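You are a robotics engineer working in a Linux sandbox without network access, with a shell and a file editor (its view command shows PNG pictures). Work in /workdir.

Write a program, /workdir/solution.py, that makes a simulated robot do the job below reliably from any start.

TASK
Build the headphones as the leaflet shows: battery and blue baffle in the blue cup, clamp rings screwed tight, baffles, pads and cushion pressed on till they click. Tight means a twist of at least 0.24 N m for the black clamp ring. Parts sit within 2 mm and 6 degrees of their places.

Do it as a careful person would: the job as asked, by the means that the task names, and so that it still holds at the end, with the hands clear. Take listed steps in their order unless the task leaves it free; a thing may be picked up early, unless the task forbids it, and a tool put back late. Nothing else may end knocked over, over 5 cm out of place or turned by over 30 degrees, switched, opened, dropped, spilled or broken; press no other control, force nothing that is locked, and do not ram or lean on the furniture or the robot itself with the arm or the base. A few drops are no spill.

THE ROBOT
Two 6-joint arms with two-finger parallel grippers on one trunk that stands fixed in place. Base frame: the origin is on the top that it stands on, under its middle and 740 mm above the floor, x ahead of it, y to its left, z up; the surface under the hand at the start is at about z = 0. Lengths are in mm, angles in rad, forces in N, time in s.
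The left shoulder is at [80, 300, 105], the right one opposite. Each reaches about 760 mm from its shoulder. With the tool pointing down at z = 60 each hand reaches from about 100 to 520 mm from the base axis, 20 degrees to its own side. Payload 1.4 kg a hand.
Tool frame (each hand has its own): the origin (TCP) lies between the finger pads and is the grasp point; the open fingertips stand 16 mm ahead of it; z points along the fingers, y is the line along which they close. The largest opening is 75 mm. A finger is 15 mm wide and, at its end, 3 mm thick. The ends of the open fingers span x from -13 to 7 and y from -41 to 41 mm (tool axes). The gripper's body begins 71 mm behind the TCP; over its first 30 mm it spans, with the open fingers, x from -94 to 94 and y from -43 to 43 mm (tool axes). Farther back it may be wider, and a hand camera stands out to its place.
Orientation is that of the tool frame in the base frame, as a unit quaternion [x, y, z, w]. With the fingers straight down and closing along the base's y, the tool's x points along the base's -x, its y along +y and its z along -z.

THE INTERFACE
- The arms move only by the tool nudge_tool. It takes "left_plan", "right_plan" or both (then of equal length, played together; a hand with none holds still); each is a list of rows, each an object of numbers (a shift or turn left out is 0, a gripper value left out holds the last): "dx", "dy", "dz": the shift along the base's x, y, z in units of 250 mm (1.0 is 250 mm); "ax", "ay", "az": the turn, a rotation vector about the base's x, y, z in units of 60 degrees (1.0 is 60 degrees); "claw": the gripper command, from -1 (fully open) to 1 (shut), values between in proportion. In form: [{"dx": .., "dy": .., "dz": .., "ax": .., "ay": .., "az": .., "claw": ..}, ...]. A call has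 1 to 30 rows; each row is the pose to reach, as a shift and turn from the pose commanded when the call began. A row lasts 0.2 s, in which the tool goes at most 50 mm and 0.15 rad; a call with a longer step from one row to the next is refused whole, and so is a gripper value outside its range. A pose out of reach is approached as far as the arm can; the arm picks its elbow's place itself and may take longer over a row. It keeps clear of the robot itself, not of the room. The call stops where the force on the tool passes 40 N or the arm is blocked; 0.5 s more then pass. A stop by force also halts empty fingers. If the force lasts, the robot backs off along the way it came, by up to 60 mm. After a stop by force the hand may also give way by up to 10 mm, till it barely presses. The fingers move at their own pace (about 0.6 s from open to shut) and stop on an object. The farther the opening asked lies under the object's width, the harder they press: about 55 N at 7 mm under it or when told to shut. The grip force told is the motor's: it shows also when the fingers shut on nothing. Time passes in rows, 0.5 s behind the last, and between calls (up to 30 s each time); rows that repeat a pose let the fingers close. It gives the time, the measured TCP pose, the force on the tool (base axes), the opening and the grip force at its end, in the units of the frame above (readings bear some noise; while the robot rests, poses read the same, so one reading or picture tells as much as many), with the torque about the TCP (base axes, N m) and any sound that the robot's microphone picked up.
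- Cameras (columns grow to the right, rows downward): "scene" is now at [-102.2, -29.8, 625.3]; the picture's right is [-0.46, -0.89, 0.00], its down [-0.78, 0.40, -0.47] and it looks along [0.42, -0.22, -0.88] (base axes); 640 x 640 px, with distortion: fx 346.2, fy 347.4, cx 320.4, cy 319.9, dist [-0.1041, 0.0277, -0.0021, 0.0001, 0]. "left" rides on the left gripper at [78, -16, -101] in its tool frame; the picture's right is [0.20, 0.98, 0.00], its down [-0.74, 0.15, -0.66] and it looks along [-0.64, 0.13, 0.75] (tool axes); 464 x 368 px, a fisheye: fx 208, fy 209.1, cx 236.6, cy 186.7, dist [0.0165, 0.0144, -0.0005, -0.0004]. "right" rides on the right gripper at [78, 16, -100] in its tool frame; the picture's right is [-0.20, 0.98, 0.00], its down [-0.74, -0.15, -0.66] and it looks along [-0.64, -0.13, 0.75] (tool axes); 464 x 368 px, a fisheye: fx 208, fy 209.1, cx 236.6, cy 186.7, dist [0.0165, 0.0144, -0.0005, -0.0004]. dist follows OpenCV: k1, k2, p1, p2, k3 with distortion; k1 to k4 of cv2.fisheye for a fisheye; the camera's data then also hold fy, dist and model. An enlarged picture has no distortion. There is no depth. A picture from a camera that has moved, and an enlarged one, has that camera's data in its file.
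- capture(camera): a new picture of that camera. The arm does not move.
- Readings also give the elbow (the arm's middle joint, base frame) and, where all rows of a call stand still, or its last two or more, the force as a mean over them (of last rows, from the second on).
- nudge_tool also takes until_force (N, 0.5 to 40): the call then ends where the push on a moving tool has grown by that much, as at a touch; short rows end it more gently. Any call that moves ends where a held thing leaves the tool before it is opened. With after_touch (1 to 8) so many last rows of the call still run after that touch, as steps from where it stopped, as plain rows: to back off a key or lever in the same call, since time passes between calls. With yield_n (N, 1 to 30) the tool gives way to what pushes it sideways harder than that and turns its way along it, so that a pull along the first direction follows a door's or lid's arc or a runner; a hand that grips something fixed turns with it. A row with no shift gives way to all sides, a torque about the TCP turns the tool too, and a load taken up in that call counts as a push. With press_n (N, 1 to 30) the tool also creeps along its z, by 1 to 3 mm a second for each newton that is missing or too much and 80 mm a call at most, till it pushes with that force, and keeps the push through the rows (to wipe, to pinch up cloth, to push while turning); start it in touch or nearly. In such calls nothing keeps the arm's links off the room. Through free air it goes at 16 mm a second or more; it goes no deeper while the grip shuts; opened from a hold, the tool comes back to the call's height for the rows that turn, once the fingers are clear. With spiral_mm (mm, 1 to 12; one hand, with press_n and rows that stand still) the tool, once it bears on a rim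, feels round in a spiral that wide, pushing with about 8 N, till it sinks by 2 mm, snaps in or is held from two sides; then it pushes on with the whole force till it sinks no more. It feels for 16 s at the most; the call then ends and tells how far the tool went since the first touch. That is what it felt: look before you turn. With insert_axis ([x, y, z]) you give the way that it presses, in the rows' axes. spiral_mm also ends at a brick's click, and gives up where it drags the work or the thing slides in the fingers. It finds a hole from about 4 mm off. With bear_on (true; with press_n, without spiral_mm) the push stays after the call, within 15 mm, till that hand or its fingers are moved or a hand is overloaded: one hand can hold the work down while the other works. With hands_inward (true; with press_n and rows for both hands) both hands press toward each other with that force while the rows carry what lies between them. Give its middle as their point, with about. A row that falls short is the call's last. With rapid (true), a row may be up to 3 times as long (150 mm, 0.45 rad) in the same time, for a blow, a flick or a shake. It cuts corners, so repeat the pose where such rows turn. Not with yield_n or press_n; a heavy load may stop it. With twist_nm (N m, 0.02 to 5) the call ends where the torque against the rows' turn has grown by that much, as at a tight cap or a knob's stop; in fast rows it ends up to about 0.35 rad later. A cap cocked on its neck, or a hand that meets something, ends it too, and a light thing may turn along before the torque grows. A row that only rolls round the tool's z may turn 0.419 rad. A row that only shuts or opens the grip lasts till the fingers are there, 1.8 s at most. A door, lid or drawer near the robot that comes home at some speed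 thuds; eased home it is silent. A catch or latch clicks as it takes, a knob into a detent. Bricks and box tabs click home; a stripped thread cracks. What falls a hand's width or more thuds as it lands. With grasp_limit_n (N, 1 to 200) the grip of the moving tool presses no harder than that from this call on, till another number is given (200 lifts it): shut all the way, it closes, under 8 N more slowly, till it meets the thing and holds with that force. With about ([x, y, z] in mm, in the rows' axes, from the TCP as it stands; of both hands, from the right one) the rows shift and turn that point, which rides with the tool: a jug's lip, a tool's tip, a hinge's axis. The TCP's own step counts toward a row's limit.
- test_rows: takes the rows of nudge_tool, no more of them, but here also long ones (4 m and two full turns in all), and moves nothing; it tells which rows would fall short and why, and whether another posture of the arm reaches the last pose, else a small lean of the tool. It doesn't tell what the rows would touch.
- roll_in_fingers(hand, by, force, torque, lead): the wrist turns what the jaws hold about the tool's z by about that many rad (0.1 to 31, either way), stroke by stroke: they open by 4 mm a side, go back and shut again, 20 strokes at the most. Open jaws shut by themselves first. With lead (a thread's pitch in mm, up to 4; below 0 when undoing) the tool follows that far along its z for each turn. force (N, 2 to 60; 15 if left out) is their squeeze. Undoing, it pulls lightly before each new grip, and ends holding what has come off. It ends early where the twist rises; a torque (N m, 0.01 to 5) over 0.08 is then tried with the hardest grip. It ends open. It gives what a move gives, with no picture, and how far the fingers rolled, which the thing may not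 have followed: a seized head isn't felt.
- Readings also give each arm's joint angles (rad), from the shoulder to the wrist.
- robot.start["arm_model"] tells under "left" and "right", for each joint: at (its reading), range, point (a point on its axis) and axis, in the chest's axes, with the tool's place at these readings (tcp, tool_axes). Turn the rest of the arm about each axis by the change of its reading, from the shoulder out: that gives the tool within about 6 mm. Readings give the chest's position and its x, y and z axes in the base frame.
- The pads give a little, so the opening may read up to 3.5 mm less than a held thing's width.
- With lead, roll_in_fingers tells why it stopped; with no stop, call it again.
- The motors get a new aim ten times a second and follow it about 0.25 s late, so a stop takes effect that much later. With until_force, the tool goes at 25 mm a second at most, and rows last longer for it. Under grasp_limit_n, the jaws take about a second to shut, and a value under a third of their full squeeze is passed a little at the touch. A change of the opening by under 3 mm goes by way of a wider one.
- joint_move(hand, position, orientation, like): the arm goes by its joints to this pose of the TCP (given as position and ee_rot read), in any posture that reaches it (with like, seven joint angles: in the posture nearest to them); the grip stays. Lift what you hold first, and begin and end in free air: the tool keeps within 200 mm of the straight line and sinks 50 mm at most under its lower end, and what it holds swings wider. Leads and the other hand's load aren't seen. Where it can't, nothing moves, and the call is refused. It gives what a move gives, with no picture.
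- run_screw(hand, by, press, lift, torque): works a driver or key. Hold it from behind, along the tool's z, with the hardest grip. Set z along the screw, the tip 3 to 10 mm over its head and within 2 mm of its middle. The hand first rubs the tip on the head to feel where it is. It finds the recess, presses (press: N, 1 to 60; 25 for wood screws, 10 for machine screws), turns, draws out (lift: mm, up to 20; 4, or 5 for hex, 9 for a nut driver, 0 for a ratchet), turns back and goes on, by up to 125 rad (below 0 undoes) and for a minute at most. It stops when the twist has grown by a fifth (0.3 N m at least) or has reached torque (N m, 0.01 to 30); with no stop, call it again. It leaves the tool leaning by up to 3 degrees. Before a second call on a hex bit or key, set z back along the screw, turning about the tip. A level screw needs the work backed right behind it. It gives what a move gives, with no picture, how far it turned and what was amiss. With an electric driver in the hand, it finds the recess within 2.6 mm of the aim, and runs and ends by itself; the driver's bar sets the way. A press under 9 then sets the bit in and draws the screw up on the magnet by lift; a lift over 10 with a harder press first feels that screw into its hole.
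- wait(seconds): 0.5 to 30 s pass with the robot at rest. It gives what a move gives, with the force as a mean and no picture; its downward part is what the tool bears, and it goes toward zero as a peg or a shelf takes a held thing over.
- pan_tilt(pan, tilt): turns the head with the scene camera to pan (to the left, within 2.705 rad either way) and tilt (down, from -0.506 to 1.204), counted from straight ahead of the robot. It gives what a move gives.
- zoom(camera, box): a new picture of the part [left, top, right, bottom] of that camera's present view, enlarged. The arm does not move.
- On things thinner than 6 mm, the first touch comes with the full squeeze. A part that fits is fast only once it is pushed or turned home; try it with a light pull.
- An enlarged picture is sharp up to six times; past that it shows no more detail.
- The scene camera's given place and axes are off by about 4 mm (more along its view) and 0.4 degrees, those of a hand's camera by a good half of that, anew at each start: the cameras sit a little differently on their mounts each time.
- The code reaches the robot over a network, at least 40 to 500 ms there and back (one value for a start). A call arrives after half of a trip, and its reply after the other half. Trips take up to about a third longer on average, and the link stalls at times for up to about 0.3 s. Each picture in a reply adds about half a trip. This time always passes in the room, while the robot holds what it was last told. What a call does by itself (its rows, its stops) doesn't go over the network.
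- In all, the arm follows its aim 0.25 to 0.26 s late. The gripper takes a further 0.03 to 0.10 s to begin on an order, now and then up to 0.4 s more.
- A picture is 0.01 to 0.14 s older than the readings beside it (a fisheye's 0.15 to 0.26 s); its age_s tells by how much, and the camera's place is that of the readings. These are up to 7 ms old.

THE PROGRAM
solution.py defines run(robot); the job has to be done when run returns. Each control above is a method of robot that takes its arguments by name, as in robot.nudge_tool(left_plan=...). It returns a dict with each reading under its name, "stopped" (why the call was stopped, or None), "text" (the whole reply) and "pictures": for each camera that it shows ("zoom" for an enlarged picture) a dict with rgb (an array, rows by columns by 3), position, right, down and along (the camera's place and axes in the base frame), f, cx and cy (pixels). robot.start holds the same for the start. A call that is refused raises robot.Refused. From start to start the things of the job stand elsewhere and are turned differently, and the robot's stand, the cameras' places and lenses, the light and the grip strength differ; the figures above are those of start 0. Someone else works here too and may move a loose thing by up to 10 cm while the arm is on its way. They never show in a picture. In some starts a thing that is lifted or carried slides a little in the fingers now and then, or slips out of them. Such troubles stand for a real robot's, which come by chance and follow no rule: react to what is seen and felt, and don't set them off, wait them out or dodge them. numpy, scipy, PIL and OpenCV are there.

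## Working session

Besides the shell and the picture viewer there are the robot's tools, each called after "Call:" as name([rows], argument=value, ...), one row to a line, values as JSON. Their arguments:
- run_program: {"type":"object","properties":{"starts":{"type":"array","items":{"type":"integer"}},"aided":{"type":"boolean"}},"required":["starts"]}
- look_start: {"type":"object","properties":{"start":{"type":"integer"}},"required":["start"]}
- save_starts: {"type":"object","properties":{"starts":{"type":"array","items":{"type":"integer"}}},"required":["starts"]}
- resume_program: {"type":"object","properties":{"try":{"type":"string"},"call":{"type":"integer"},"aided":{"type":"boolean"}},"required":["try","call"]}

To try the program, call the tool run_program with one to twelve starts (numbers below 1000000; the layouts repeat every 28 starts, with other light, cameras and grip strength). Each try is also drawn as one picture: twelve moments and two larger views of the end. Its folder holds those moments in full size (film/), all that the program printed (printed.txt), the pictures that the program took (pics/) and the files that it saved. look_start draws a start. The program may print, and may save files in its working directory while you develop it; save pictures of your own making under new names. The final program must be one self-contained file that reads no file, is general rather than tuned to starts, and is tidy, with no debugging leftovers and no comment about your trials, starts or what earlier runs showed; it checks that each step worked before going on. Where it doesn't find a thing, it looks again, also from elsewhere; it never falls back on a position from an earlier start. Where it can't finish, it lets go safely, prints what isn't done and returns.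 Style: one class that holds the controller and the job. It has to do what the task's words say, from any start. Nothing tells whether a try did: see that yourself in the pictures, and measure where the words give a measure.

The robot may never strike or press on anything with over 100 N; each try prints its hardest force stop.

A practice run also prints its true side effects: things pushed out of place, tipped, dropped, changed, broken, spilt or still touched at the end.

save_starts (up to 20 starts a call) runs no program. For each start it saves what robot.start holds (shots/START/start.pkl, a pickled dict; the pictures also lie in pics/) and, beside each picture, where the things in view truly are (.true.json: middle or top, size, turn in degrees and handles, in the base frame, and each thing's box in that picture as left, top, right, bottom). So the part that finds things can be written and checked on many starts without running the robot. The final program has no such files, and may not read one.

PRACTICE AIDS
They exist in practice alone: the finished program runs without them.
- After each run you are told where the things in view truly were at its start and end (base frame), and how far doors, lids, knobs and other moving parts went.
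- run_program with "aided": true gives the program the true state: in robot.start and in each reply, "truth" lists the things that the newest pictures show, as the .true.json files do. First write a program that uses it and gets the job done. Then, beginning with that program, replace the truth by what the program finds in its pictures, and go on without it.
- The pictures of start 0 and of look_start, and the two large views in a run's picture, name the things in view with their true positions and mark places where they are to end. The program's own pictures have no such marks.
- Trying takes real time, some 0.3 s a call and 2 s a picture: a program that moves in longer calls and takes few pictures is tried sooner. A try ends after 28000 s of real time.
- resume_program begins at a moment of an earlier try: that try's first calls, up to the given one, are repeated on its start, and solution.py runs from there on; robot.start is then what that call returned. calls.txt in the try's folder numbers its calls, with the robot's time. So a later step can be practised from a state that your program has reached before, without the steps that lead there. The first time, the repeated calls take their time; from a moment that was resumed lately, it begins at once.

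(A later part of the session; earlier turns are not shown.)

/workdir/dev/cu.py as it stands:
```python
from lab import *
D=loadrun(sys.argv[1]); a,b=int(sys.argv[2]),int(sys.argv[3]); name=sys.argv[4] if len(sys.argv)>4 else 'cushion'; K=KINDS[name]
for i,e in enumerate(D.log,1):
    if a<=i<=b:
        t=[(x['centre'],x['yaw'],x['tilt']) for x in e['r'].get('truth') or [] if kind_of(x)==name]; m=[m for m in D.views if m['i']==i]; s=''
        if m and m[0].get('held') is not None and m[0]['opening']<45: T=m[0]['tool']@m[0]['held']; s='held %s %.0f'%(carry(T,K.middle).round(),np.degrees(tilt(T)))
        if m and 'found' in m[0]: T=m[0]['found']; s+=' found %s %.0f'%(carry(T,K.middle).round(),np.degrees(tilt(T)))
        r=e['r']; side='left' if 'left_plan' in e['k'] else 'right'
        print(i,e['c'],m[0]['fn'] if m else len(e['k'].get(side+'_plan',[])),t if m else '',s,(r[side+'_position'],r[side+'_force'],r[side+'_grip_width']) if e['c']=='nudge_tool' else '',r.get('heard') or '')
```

```bash
cd /workdir && export PYTHONPATH=$PYTHONPATH:dev && python3 dev/cu.py 032_start105 181 222 | sed 's/\.0,/,/g; s/\.0]/]/g' | cut -c1-150; awk '/^\[(1[89][0-9]|2[01][0-9]) /' runs/032_start105/log.txt | grep -v " see " | cut -c1-130
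```

```text
181 zoom pick [([317, 62, 51], 138, 5)] held [324.  65.  54.] 0 found [322.  67.  55.] 5  
182 test_rows 14    
183 nudge_tool 30   ([392.8, -67.9, 83.6], [2.6, 2.7, -0.3], 20.4) 
184 nudge_tool 16   ([463.5, -135.2, 70.8], [4.4, 2.3, 0.4], 20.3) 
185 capture watch [([458, -135, 54], -88, 2)] held [ 466. -136.   53.] 1  
186 zoom watch [([458, -135, 54], -88, 2)] held [ 466. -137.   54.] 1  
187 nudge_tool 4   ([467, -136.8, 66.9], [2.6, 0.9, -0.1], 20.3) 
188 capture watch [([461, -136, 50], -90, 1)] held [ 469. -136.   50.] 1  
189 zoom watch [([461, -136, 50], -90, 1)] held [ 469. -136.   50.] 1  
190 nudge_tool 6   ([463.3, -135.5, 67.9], [4, 0, 0.1], 20.3) 
191 nudge_tool 4   ([465.5, -136.3, 65.5], [2.5, 0.9, 0.8], 20.2) 
192 nudge_tool 4   ([468, -136.2, 65.9], [-6.1, -0.7, -0.6], 20.2) 
193 nudge_tool 30   ([467.5, -135.8, 55.4], [-0.6, -1, 0.9], 20.0) 
194 nudge_tool 10   ([466.8, -134, 44.7], [4.8, 0.8, 3.8], 20.0) snap
195 nudge_tool 2   ([467, -134.5, 44.9], [1.3, -1, 1], 20.0) 
196 nudge_tool 1   ([467.1, -134.4, 45], [0.4, -0.4, 0.4], 24.9) pop
197 nudge_tool 8   ([464.2, -134, 80.3], [-1.5, -1.4, -3.4], 24.9) 
198 nudge_tool 1   ([464.2, -133.8, 80.5], [0.2, -0.1, -1.9], 74.8) 
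199 nudge_tool 1   ([464.3, -133.8, 80.6], [0.2, -0.1, -0.9], 30.5) 
200 test_rows 5    
201 nudge_tool 4   ([468.6, -134.9, 88.1], [-7.3, -2, -2.5], 30.5) 
202 zoom see [([462, -135, 28], -89, 0)] held [ 469. -134.   72.] 5 found [ 470. -135.   28.] 0  
203 nudge_tool 3   ([467.8, -136.7, 67.4], [2.7, 0.7, 1.7], 30.5) 
204 zoom see [([462, -135, 28], -89, 0)] held [ 469. -136.   51.] 6 found [ 470. -135.   28.] 0  
205 nudge_tool 8   ([467.8, -137.2, 46.7], [0.4, 0.5, 1.2], 30.5) 
206 nudge_tool 2   ([469.3, -135.7, 49.5], [-1.5, -1.1, -0.1], 30.5) 
207 nudge_tool 2   ([469.1, -137, 47.7], [2.4, 0.4, 1.2], 30.5) 
208 nudge_tool 1   ([468.6, -136.2, 46.9], [-1.4, 0.7, 0.3], 19.4) snap
209 nudge_tool 5   ([471.4, -135.6, 64.7], [-1.5, 0, -3.9], 19.3) 
210 zoom pick [([466, -134, 45], -88, 0)] held [ 473. -134.   46.] 0 found [ 473. -134.   46.] 1  
211 test_rows 5    
212 nudge_tool 4   ([471.1, -137.1, 72.1], [9.8, 1.8, 0], 19.3) 
213 capture watch [([466, -138, 52], -90, 1)] held [ 473. -135.   53.] 1  
214 zoom watch [([466, -138, 52], -90, 1)] held [ 473. -135.   53.] 1  
215 nudge_tool 1   ([473.7, -137.6, 71.5], [0.9, -0.5, 0.2], 27.2) pop
216 nudge_tool 5   ([468, -137.9, 114.8], [-1.8, -0.7, -1.9], 27.2) 
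217 joint_move 0    
218 test_rows 5    
219 nudge_tool 4   ([471.5, -137.4, 88.2], [0, 0.1, 2.3], 27.2) 
220 zoom see [([464, -136, 29], -90, 0)] held [ 473. -136.   70.] 0 found [ 472. -135.   29.] 0  
221 nudge_tool 3   ([469.3, -137.5, 65], [8.8, 2.9, 1], 27.2) 
222 zoom see [([464, -136, 29], -90, 0)] held [ 471. -135.   46.] 1 found [ 471. -134.   28.] 0  
[181 316]  held 0.63 [-2.4 -1.6 -1.7  4.9  0.7 -1.2] 20.5
[185 327]  fix W band True 0.87 375 [ 0.1 -0.2  0.9] 0.3 F [-0.4 -0.5 -0.7]
[186 327]  fix c band True 0.83 132 [ 0.1  0.  -0.1] 0.1 F [-0.4 -0.5 -0.7]
[186 327]  SLID [ 2.4 -0.2 -0.5  0.4  0.4 -1.3]
[186 327]  off 0.48 [-5.7  0.2 26.5 -0.3  1.6  1.4]
[188 329]  fix W band True 0.88 320 [ 0.  -0.6  0.3] 0.2 F [-0.4 -0.5 -0.7]
[189 329]  fix c band True 0.88 115 [-0.2  0.  -0.1] 0.0 F [-0.4 -0.5 -0.7]
[189 329]  off 0.67 [-1.9 -1.8 22.5 -0.3  0.7  0.1]
[194 343]   ! nudge_tool None {'heard': 'snap'}
[196 345]   ! nudge_tool None {'heard': 'pop'}
[202 351]  option right cost 2.8 pick 1.4 pitch 0.00 at [ 470. -135.   28.] stop None
[208 361]   ! nudge_tool None {'heard': 'snap'}
[210 362]  held 0.74 [ 0.8  0.4 -1.   0.3  0.3 -3.3] 19.3
[213 364]  fix W band False 0.26 107 [0. 0. 0.] 0.0 F [-0.4 -0.5 -0.7]
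[214 364]  fix c band False 0.30 46 [0. 0. 0.] 0.0 F [-0.4 -0.5 -0.7]
[214 364] SETBACK the place of the cushion is not to be made out ['insert', 'sight']
[215 367]   ! nudge_tool None {'heard': 'pop'}
```

```bash
cd /workdir && wc -l src/*.py && cat src/10_math.py src/20_shape.py src/25_parts.py
```

```text
   90 src/10_math.py
   86 src/20_shape.py
  196 src/25_parts.py
  198 src/30_vision.py
   59 src/40_kin.py
  191 src/50_arm.py
  262 src/60_plan.py
  172 src/70_look.py
  130 src/80_find.py
  280 src/90_job.py
 1664 total
"""Builds the headphones of the leaflet with two arms, guided by the head camera and the hand cameras.

Every part is described by a few solids.  Fitting their outlines to a picture gives its pose.  The fixed cups
calibrate the arms, so all motion is planned in true poses.  Lengths are in mm, angles in rad.
"""
from itertools import product
from types import SimpleNamespace as Record

import cv2
import numpy as np
from numpy import pi
from numpy.linalg import inv, norm
from scipy.spatial.transform import Rotation


# ---------------------------------------------------------------- poses

def pose(shift=(0, 0, 0), turn=(0, 0, 0)):
    """4x4 pose from a shift and a rotation vector."""
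    T = np.eye(4)
    T[:3, :3] = cv2.Rodrigues(np.array(turn, float))[0]
    T[:3, 3] = shift
    return T


def axes_pose(origin, axes):
    """4x4 pose from an origin and three nearly orthogonal axes."""
    u, _, v = np.linalg.svd(np.array(axes, float).T)
    T = pose(origin)
    T[:3, :3] = u @ v
    return T


def twist(T):
    """Shift and rotation vector of poses, as six numbers each."""
    sine = (T[..., [2, 0, 1], [1, 2, 0]] - T[..., [1, 2, 0], [2, 0, 1]]) / 2
    cosine = (T[..., 0, 0] + T[..., 1, 1] + T[..., 2, 2] - 1) / 2
    return np.concatenate([T[..., :3, 3], unit(sine) * np.arctan2(norm(sine, axis=-1), cosine)[..., None]], -1)


def change(old, new):
    """Shift and turn, in the base's axes, that take one pose to another."""
    step = twist(new @ inv(old))
    step[..., :3] = new[..., :3, 3] - old[..., :3, 3]
    return step


def moved(T, step):
    """The pose after such a shift and turn."""
    return pose(T[:3, 3] + step[:3], step[3:]) @ pose(-T[:3, 3]) @ T


def yaw(angle):
    return pose(turn=(0, 0, angle))


def tilt(T):
    """Angle of the z axes of poses from upright."""
    return np.arccos(np.clip(T[..., 2, 2], -1, 1))


def carry(T, points):
    """Points moved by a pose (or by each of several poses)."""
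    return points @ np.swapaxes(T[..., :3, :3], -1, -2) + (T[:3, 3] if T.ndim == 2 else T[..., None, :3, 3])


def unit(v):
    return v / (norm(v, axis=-1, keepdims=True) + 1e-12)


def dot(a, b):
    return (a * b).sum(-1)


def nearest(a, b):
    """Least distance between two sets of points (or between each pair of such sets)."""
    squares = dot(a, a)[..., None] + dot(b, b)[..., None, :] - 2 * a @ np.swapaxes(b, -1, -2)
    return np.sqrt(abs(squares.min((-1, -2))))


def grid(low, high):
    """Level points, 4 mm apart, between two corners."""
    return np.mgrid[low[0]:high[0]:4., low[1]:high[1]:4., 0:1].reshape(3, -1).T


def spread(*sigmas):
    """Covariance of independent errors."""
    return np.diag(np.square(np.array(sigmas, float)))


# ---------------------------------------------------------------- shapes

ALL, TOP, OUTER, INNER_TOP, OUTER_TOP = (0, 0, 0), (0, 0, 1), (1, 0, 0), (-1, 0, 1), (1, 0, 1)


def block(x, y, z, tint=(0, 0, 0), edges=ALL, rho=0.):
    """A solid box with its edges rounded by rho.  edges names the faces whose edges show (None: no edge does)."""
    return Record(round=False, at=(0, 0), box=np.array([x, y, z], float), tint=tint, rho=rho, edges=edges)


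def hoop(r, z, tint=(0, 0, 0), edges=ALL, rho=0., span=pi, at=(0, 0)):
    """A solid ring (a disc if r is one number), or an arc of +-span of one, round the upright axis through at."""
    r = r if np.ndim(r) else (-r, r)
    return Record(round=True, at=at, box=np.array([r, (-span, span), z], float), tint=tint, rho=rho, edges=edges)


def edge_samples(solid, edges, pitch):
    """Rows of (point, tangent, the two face normals, rounding) along those edges of a solid."""
    middle, half = solid.box.mean(1), np.diff(solid.box)[:, 0] / 2
    scale = np.array([1, solid.box[0, 1] if solid.round else 1, 1])
    closed = solid.round and half[1] >= pi
    core = np.maximum(half - solid.rho / scale * [1, not closed, 1], 0)
    for along in [1] if closed else range(3):
        a, b = [k for k in range(3) if k != along]
        count = int(np.ceil(2 * core[along] * scale[along] / pitch - .01))
        for sa, sb in (-1, -1), (-1, 1), (1, -1), (1, 1):
            corner = np.zeros(3)
            corner[[a, b]] = sa, sb
            if edges is None or corner @ edges < np.abs(edges).sum():
                continue
            points = np.tile(middle + corner * core, (count, 1))
            points[:, along] += core[along] * ((2 * np.arange(count) + 1) / max(count, 1) - 1)
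            for u, v, z in points:
                if solid.round and u <= 0:
                    continue
                c, s = (np.cos(v), np.sin(v)) if solid.round else (1, 0)
                frame = np.array([[c, s, 0], [-s, c, 0], [0, 0, 1]])
                point = [solid.at[0] + u * c, solid.at[1] + u * s, z] if solid.round else [u, v, z]
                yield np.r_[point, frame[along], sa * frame[a], sb * frame[b], solid.rho]


def bounds(solid):
    """x, y, radius and top of an upright cylinder round a solid."""
    if solid.round:
        return *solid.at, solid.box[0, 1], solid.box[2, 1]
    return *solid.box.mean(1)[:2], norm(np.diff(solid.box)[:2]) / 2, solid.box[2, 1]


def shape(*solids):
    edges = np.array([row for solid in solids for row in edge_samples(solid, solid.edges, 3)]).reshape(-1, 13)
    cylinders = np.array([bounds(solid) for solid in solids])
    return Record(solids=solids, edges=edges, tints=np.array([solid.tint for solid in solids], float),
                  cylinders=cylinders, reach=(norm(cylinders[:, :2], axis=1) + cylinders[:, 2]).max())


def skin(model):
    """Points all over the edges of a shape."""
    rows = np.array([row for solid in model.solids for row in edge_samples(solid, ALL, 5)])
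    return np.unique(np.vstack([rows[:, :3] + rows[:, 12:] * face for face in (rows[:, 6:9], rows[:, 9:12])]), axis=0)


def shifted(model, shift, with_edges=True):
    """The solids of a shape made of hoops, set elsewhere."""
    return [Record(**{**vars(solid), 'at': tuple((solid.at + shift[:2]).tolist()),
                      'box': solid.box + [[0], [0], [shift[2]]], 'edges': solid.edges if with_edges else None})
            for solid in model.solids]


def distances(model, points):
    """Signed distance of the points from each solid of a shape (first axis: the solids)."""
    px, py, z = np.moveaxis(points, -1, 0).astype(np.float32)
    out = []
    for solid in model.solids:
        x, y = px - solid.at[0], py - solid.at[1]
        r = np.sqrt(x * x + y * y)
        (mu, mv, mz), (hu, hv, hz) = solid.box.mean(1).tolist(), (np.diff(solid.box)[:, 0] / 2).tolist()
        gaps = [abs((r if solid.round else x) - mu) - hu, abs(z - mz) - hz]
        if not solid.round:
            gaps.append(abs(y - mv) - hv)
        elif hv < pi:
            gaps.append((abs(np.arctan2(y, x)) - hv) * r)
        gaps = np.array(gaps) + np.float32(solid.rho)
        out.append(np.sqrt((np.maximum(gaps, 0) ** 2).sum(0)) + np.minimum(gaps.max(0), 0) - solid.rho)
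    return np.array(out)


# ---------------------------------------------------------------- the kit, the board and the hand

BROWN, GOLD, GREEN, ORANGE = (1, 0, -1), (.5, .5, -1), (-1, 1, 0), (1, .3, -1.3)
WHITE, BLACK, GREY = (.6, .6, .6), (-.6, -.6, -.6), (0, 0, 0)
TINT = {'blue': (-1, 0, 1), 'red': (1, -.5, -.5)}

# The places where parts go, from the middle of the headphone frame on top of the board.
PLACES = {'blue': pose((-70, 66, 0)), 'red': pose((-70, -66, 0)), 'band': pose((115.2, 0, 0))}
BOARD_TOP = 12
OVER = np.array([0, 0, 25.])                                # the point of a place that a camera is aimed at
ROUND = 24                                                  # the turns of a round part that are tried


def cup_shape(tint):
    return shape(hoop((37, 39.9), (21.6, 22.2), tint, TOP), hoop((37.1, 44), (3, 21.5), BLACK, None),
                 hoop((40, 41.9), (21, 30), BLACK, None), hoop((41.2, 41.9), (21, 31), BLACK, OUTER_TOP),
                 hoop((41.9, 43), (25, 31), WHITE, None), hoop((42, 46.05), (17, 25.6), WHITE, OUTER_TOP),
                 hoop((45, 46.1), (20, 23.6), tint, (1, 0, -1)), hoop(38, (0, 3.1), BLACK, None))


def baffle_shape(tint):
    return shape(hoop((19, 40), (1.3, 3.2), tint, OUTER), hoop((20.45, 23.5), (2, 10.1), tint, TOP),
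                 hoop((17.95, 21), (.1, 8), tint, (-1, 0, 0)))


def frame_shape(models):
    return shape(*[solid for place in PLACES for solid in shifted(models[place], PLACES[place][:3, 3])])


BARE = {'blue': cup_shape(TINT['blue']), 'red': cup_shape(TINT['red']),
        'band': shape(hoop((78.3, 82.1), (0, 27.8), WHITE, TOP, span=1.2, at=(-80.3, 0)))}
CLAMP = [hoop((17.5, 26.2), (40.2, 42.2), BLACK, (-1, 0, 0)), hoop(17.45, (38, 40.25), WHITE, None)]
POCKET = shape(*[block((x - .9, x + .9), (-20.3, 20.3), (3, 5.5), edges=None) for x in (-14.4, 14.4)],
               *[block((-15.3, 15.3), (y - .9, y + .9), (3, 5.5), edges=None) for y in (-19.4, 19.4)],
               *[hoop(2, (3, 18), edges=None, at=(x, y)) for x in (-18, 18) for y in (-18, 18)])
GROUND = shape(block((-168, 152), (-400, 400), (-12, 0), edges=None),
               *[hoop(22.5, (-12, 4), edges=None, at=(-50, y)) for y in (-288, 288)])
FIXTURES = shape(*[hoop((46, 62), (0, 22), edges=None, at=(-70, y)) for y in (-66, 66)],
                 *[block((-24, 62), (y - 12, y + 12), (0, 28), edges=None) for y in (-72, 72)],
                 *[hoop(24, (0, 8), edges=None, at=(-130, y)) for y in (-280, 280)],
                 block((127, 134), (-336, -304), (0, 6), edges=None))
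ROOM = shape(block((-900, 900), (-900, -600), (-12, 900), edges=None),
             block((-20, 900), (645, 900), (-12, 900), edges=None))
TRUNK = shape(*[block((34, 86), (y - 99, y + 99), (-99, 59), edges=None) for y in (-300, 300)],
              block((-150, 30), (-30, 30), (-9, 600), edges=None))
LEAFLET, LEAFLET_AT = shape(block((0, 99), (-214, 214), (0, 300), edges=None)), pose((173, 0, -12), (0, .47, 0))


def kind(model, colour, girth, seat, entry, grips, symmetry=ROUND, seat_yaw=0., play=1.7, clicks=False, leans=None,
         proud=0.):
    """colour: its logarithm against the board's, girth mm from the middle; seat: the height of its place over the
    board; entry: how far above that it meets the rim it has to pass; grips: (pose of the point between the
    fingertips, whose y they close along; width gripped); symmetry: in how many turns it is the same; play: how far
    aside it may sit; leans: the angles about its y at which it lies still, each with the angle at which to let it go
    so that it rights itself by a step; proud: how far it is screwed down."""
    points = skin(model)
    low, high = points.min(0), points.max(0)
    return Record(model=model, colour=np.array(colour), girth=girth, seat=pose((0, 0, seat), (0, 0, seat_yaw)),
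                  entry=entry, grips=grips, symmetry=symmetry, clicks=clicks, leans=leans or {0: 0}, skin=points,
                  middle=(low + high) / 2, radius=(high - low)[:2].max() / 2, slim=(high - low)[:2].min() / 2,
                  height=high[2], play=play, proud=proud)


def symmetries(kind):
    return np.array([yaw(2 * pi * k / kind.symmetry) for k in range(kind.symmetry)])


def aligned(kind, T, other):
    """Of the poses in which a part is the same as in T, that nearest to another pose."""
    R, step = inv(T) @ other, 2 * pi / kind.symmetry
    angle = np.arctan2(R[1, 0] - R[0, 1], R[0, 0] + R[1, 1])
    return T @ yaw(angle if kind.symmetry == ROUND else round(angle / step) * step)


def nearest_lean(kind, T):
    """The lean of a part at rest that is nearest to a pose, and how near."""
    gap, lean = min((tilt(T @ pose(turn=(0, -lean, 0))), lean) for lean in kind.leans)
    return lean, gap


def middle(part):
    return carry(part.pose, part.kind.middle)


def across(widths, height):
    """Grips through the middle of a part: along its y, then each a quarter turn on."""
    return [(pose((0, 0, height)) @ yaw(k * pi / 2), width) for k, width in enumerate(widths)]


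def mid_arc(radius, height, side, width):
    """Grips from one side at the middle of the cushion's arc; anywhere else it would swing in the fingers."""
    return [(pose((radius - 80.3, 0, height), (0, side, 0)) @ yaw(turn), width) for turn in (pi / 2, -pi / 2)]


ARC = dict(span=.584, at=(-80.3, 0))
KINDS = {
    'battery': kind(shape(block((-18, 18), (-13, 13), (0, 9), rho=1.3),
                          block((-18.02, -12.4), (-13.02, 13.02), (0, 9.02), ORANGE, None, 1.3),
                          block((-17, -12.4), (-12, 12), (8.5, 9.03), ORANGE, OUTER_TOP)),
                    (.58, .57, .56), 6, 3.1, 2.4, across((26, 36, 26, 36), 5), 1, -pi / 2, 1.1),
    'module': kind(shape(block((-18, 18), (-13.05, 13.05), (0, 2.4), GREEN, rho=1.1),
                         block((-12, 12), (-12, 12), (1.4, 9.2), GOLD, rho=1.1)),
                   (.36, .18, -.57), 7, 3.1, 2.4, across((24, 24), 5.2), 2, -pi / 2, 1.1),
    'felt': kind(shape(hoop(22, (0, 7.8), GOLD, rho=1.1)), (.58, .5, .19), 12, 12.1, 6, across([44], 3)),
    'blue baffle': kind(baffle_shape(TINT['blue']), (-.5, -.11, .34), 26, 22.2, 9, across([47], 4.8), clicks=True),
    'red baffle': kind(baffle_shape(TINT['red']), (.4, -.6, -.72), 26, 22.2, 9, across([47], 4.8), clicks=True),
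    'driver': kind(shape(hoop(18.25, (9, 14.3), GOLD, TOP), hoop((18.35, 19.4), (9, 15.45), GREY, INNER_TOP, .2),
                         hoop((18.27, 20), (6.3, 14), GREY, None), hoop(15, (0, 9), GOLD, None)),
                   (.27, .01, -.85), 10, 23.6, 3, across([40], 11)),
    'grille': kind(shape(hoop(22.1, (0, 5.3))), (.37, .34, .27), 12, 34.9, 5, across([45], 0) + across([45], 1.3)),
    'ring': kind(shape(hoop((24, 26.8), (0, 14.2), edges=(1, 0, -1)), hoop((17.5, 26.2), (14, 15.1), edges=TOP)),
                 (-.9, -.9, -.93), 22, 27.1, 13, across([54], 5), play=2.5, proud=3.4),
    'pad': kind(shape(hoop((29.2, 47.15), (5.8, 29.7), BROWN, rho=7.6), hoop((38, 45.7), (7.7, 16), BROWN, None),
                      hoop((43.5, 45.8), (0, 7.7), edges=OUTER)),
                (.12, -.28, -.61), 38, 26, 7, [(pose((0, y, 18.5)), 19) for y in (38.2, -38.2)], clicks=True),
    'cushion': kind(shape(hoop((67.3, 78.2), (0, 30.5), BROWN, rho=2.6, **ARC),
                          hoop((83.5, 86.5), (7.9, 31), BROWN, rho=1.2, **ARC),
                          hoop((76.5, 86.45), (28.3, 31), BROWN, rho=1.1, **ARC)),
                    (.01, -.38, -.73), 7, 0, 20, mid_arc(76.9, 19, 0, 20) + mid_arc(76.9, 18, pi, 20)
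                    + mid_arc(72.5, 15.5, -pi / 2, 31) + mid_arc(71.5, 15.5, pi / 2, 31),
                    1, clicks=True, leans={0: 0, .73: 0, pi / 2: .78, -pi / 2: -.5, pi: 2.2}),
}

CUP = Record(colour=np.full(3, -1.2), girth=27, radius=52)
TABLE = np.array([.45, .42, .33])                           # its colour against the board's

STEPS = [('battery', 'blue'), ('module', 'red'), ('felt', 'red'), ('felt', 'blue'), ('blue baffle', 'blue'),
         ('red baffle', 'red'), ('driver', 'red'), ('driver', 'blue'), ('grille', 'blue'), ('grille', 'red'),
         ('ring', 'red'), ('screw', 'red'), ('ring', 'blue'), ('screw', 'blue'), ('pad', 'blue'), ('pad', 'red'),
         ('cushion', 'band')]
RUN_TWIST, PROOF_TWIST = .4, .35                            # N m; both well over the 0.24 that is tight

TIP = np.array([.5, 0, 16])                                 # the middle between the fingertips, in tool axes
RISE = 40                                                   # from how far above a grip is approached
HOPELESS = 100
DETOURS = sorted(product((0, 80, -80, 160, -160), (0, 70, 140, -70)), key=norm)
HAND_BODY = np.array([*product((-90, -40, 15), (-43, 0, 43), (-71, -100)), *product((62, 96), (-28, 28), (-85, -148)),
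                      *product((-74, -14), (-30, 30), (-150, -200, -260))], float)
# The open right hand as balls: x, y, z, radius, and how far each moves in y while the fingers shut.
HAND_BALLS = np.array([(-1, 37, -4, 21, -37), (1, -39, -1, 17, 37), (-37, 45, -43, 24, -19), (4, 61, -53, 13, -19),
                       (-3, -55, -53, 21, 19), (-82, 60, -67, 18, 0), (-75, -53, -68, 26, 0), (-31, -13, -97, 52, 0),
                       (67, 17, -114, 27, 0), (85, 19, -135, 27, 0)], float)
TIP_OUTLINE = np.array([(5.9, 6, -1.3), (5.95, 2.9, 15.7), (5.95, 0, 15.7), (-4.85, 0, 15.7), (-16.5, 0, 2.7)])


def claw(opening):
    return float(1 - np.clip(opening, 0, 75) / 37.5)


def grip_pose(grip, pitch):
    """Pose of the tool at a grip, leaning by pitch about the closing line.  The fingers' lowest corner is at the
    grip's height, and near its middle."""
    aside = np.clip(8 * pitch, -3, 3)
    return grip @ pose((0, 0, (5.5 - abs(aside)) * abs(np.sin(pitch))), (0, pi - pitch, 0)) @ pose(-TIP - [aside, 0, 0])


def backed_off(T, distance):
    """Tool poses moved up, square to the closing line."""
    T = T.copy()
    T[..., :3, 3] += distance * unit([0, 0, 1] - T[..., :3, 1] * T[..., 2:3, 1])
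    return T


def finger_section(h):
    """A finger's range in x, and its thickness, h above its tip."""
    return -5 - .88 * h, 6 + .12 * h, np.maximum(3 + .18 * h, .5 * h - 2.5)


def hand_distance(points, opening):
    """About the distance of points, given in tool axes, from the fingers and the gripper's body."""
    x, y, h = points[..., 0], abs(points[..., 1]) - opening / 2, TIP[2] - points[..., 2]
    back, front, thickness = finger_section(h)
    fingers = np.max([(back - x) * .75, x - front, -y, y - thickness, -h], 0)
    return np.minimum(fingers, np.maximum(75 - h, x - 15))


def hand_points(opening):
    """Points on the fingers, the gripper's body, the camera and the wrist, in tool axes."""
    points = list(product((-90, -40, 15), (-opening / 2 - 25, opening / 2 + 25), [-60]))
    for h in 0, 3, 7, 12, 18, 26, 36, 50:
        back, front, thickness = finger_section(h)
        points += [(x, side * (opening / 2 + y), TIP[2] - h) for x in np.linspace(back, front, 3 + h // 8)
                   for y in (0, thickness) for side in (1, -1)]
    return np.vstack([points, HAND_BODY])


def tip_outline(opening):
    """Outline rows of both fingertips, in tool axes."""
    rows = []
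    for side in 1, -1:
        corners = (TIP_OUTLINE + [0, opening / 2, 0]) * [1, side, 1]
        for a, b, count in zip(corners[:-1], corners[1:], (14, 3, 8, 12)):
            rows += [np.r_[p, unit(a - b) * side, unit(np.array(BLACK))] for p in np.linspace(a, b, count + 2)[1:-1]]
    return np.array(rows)
```

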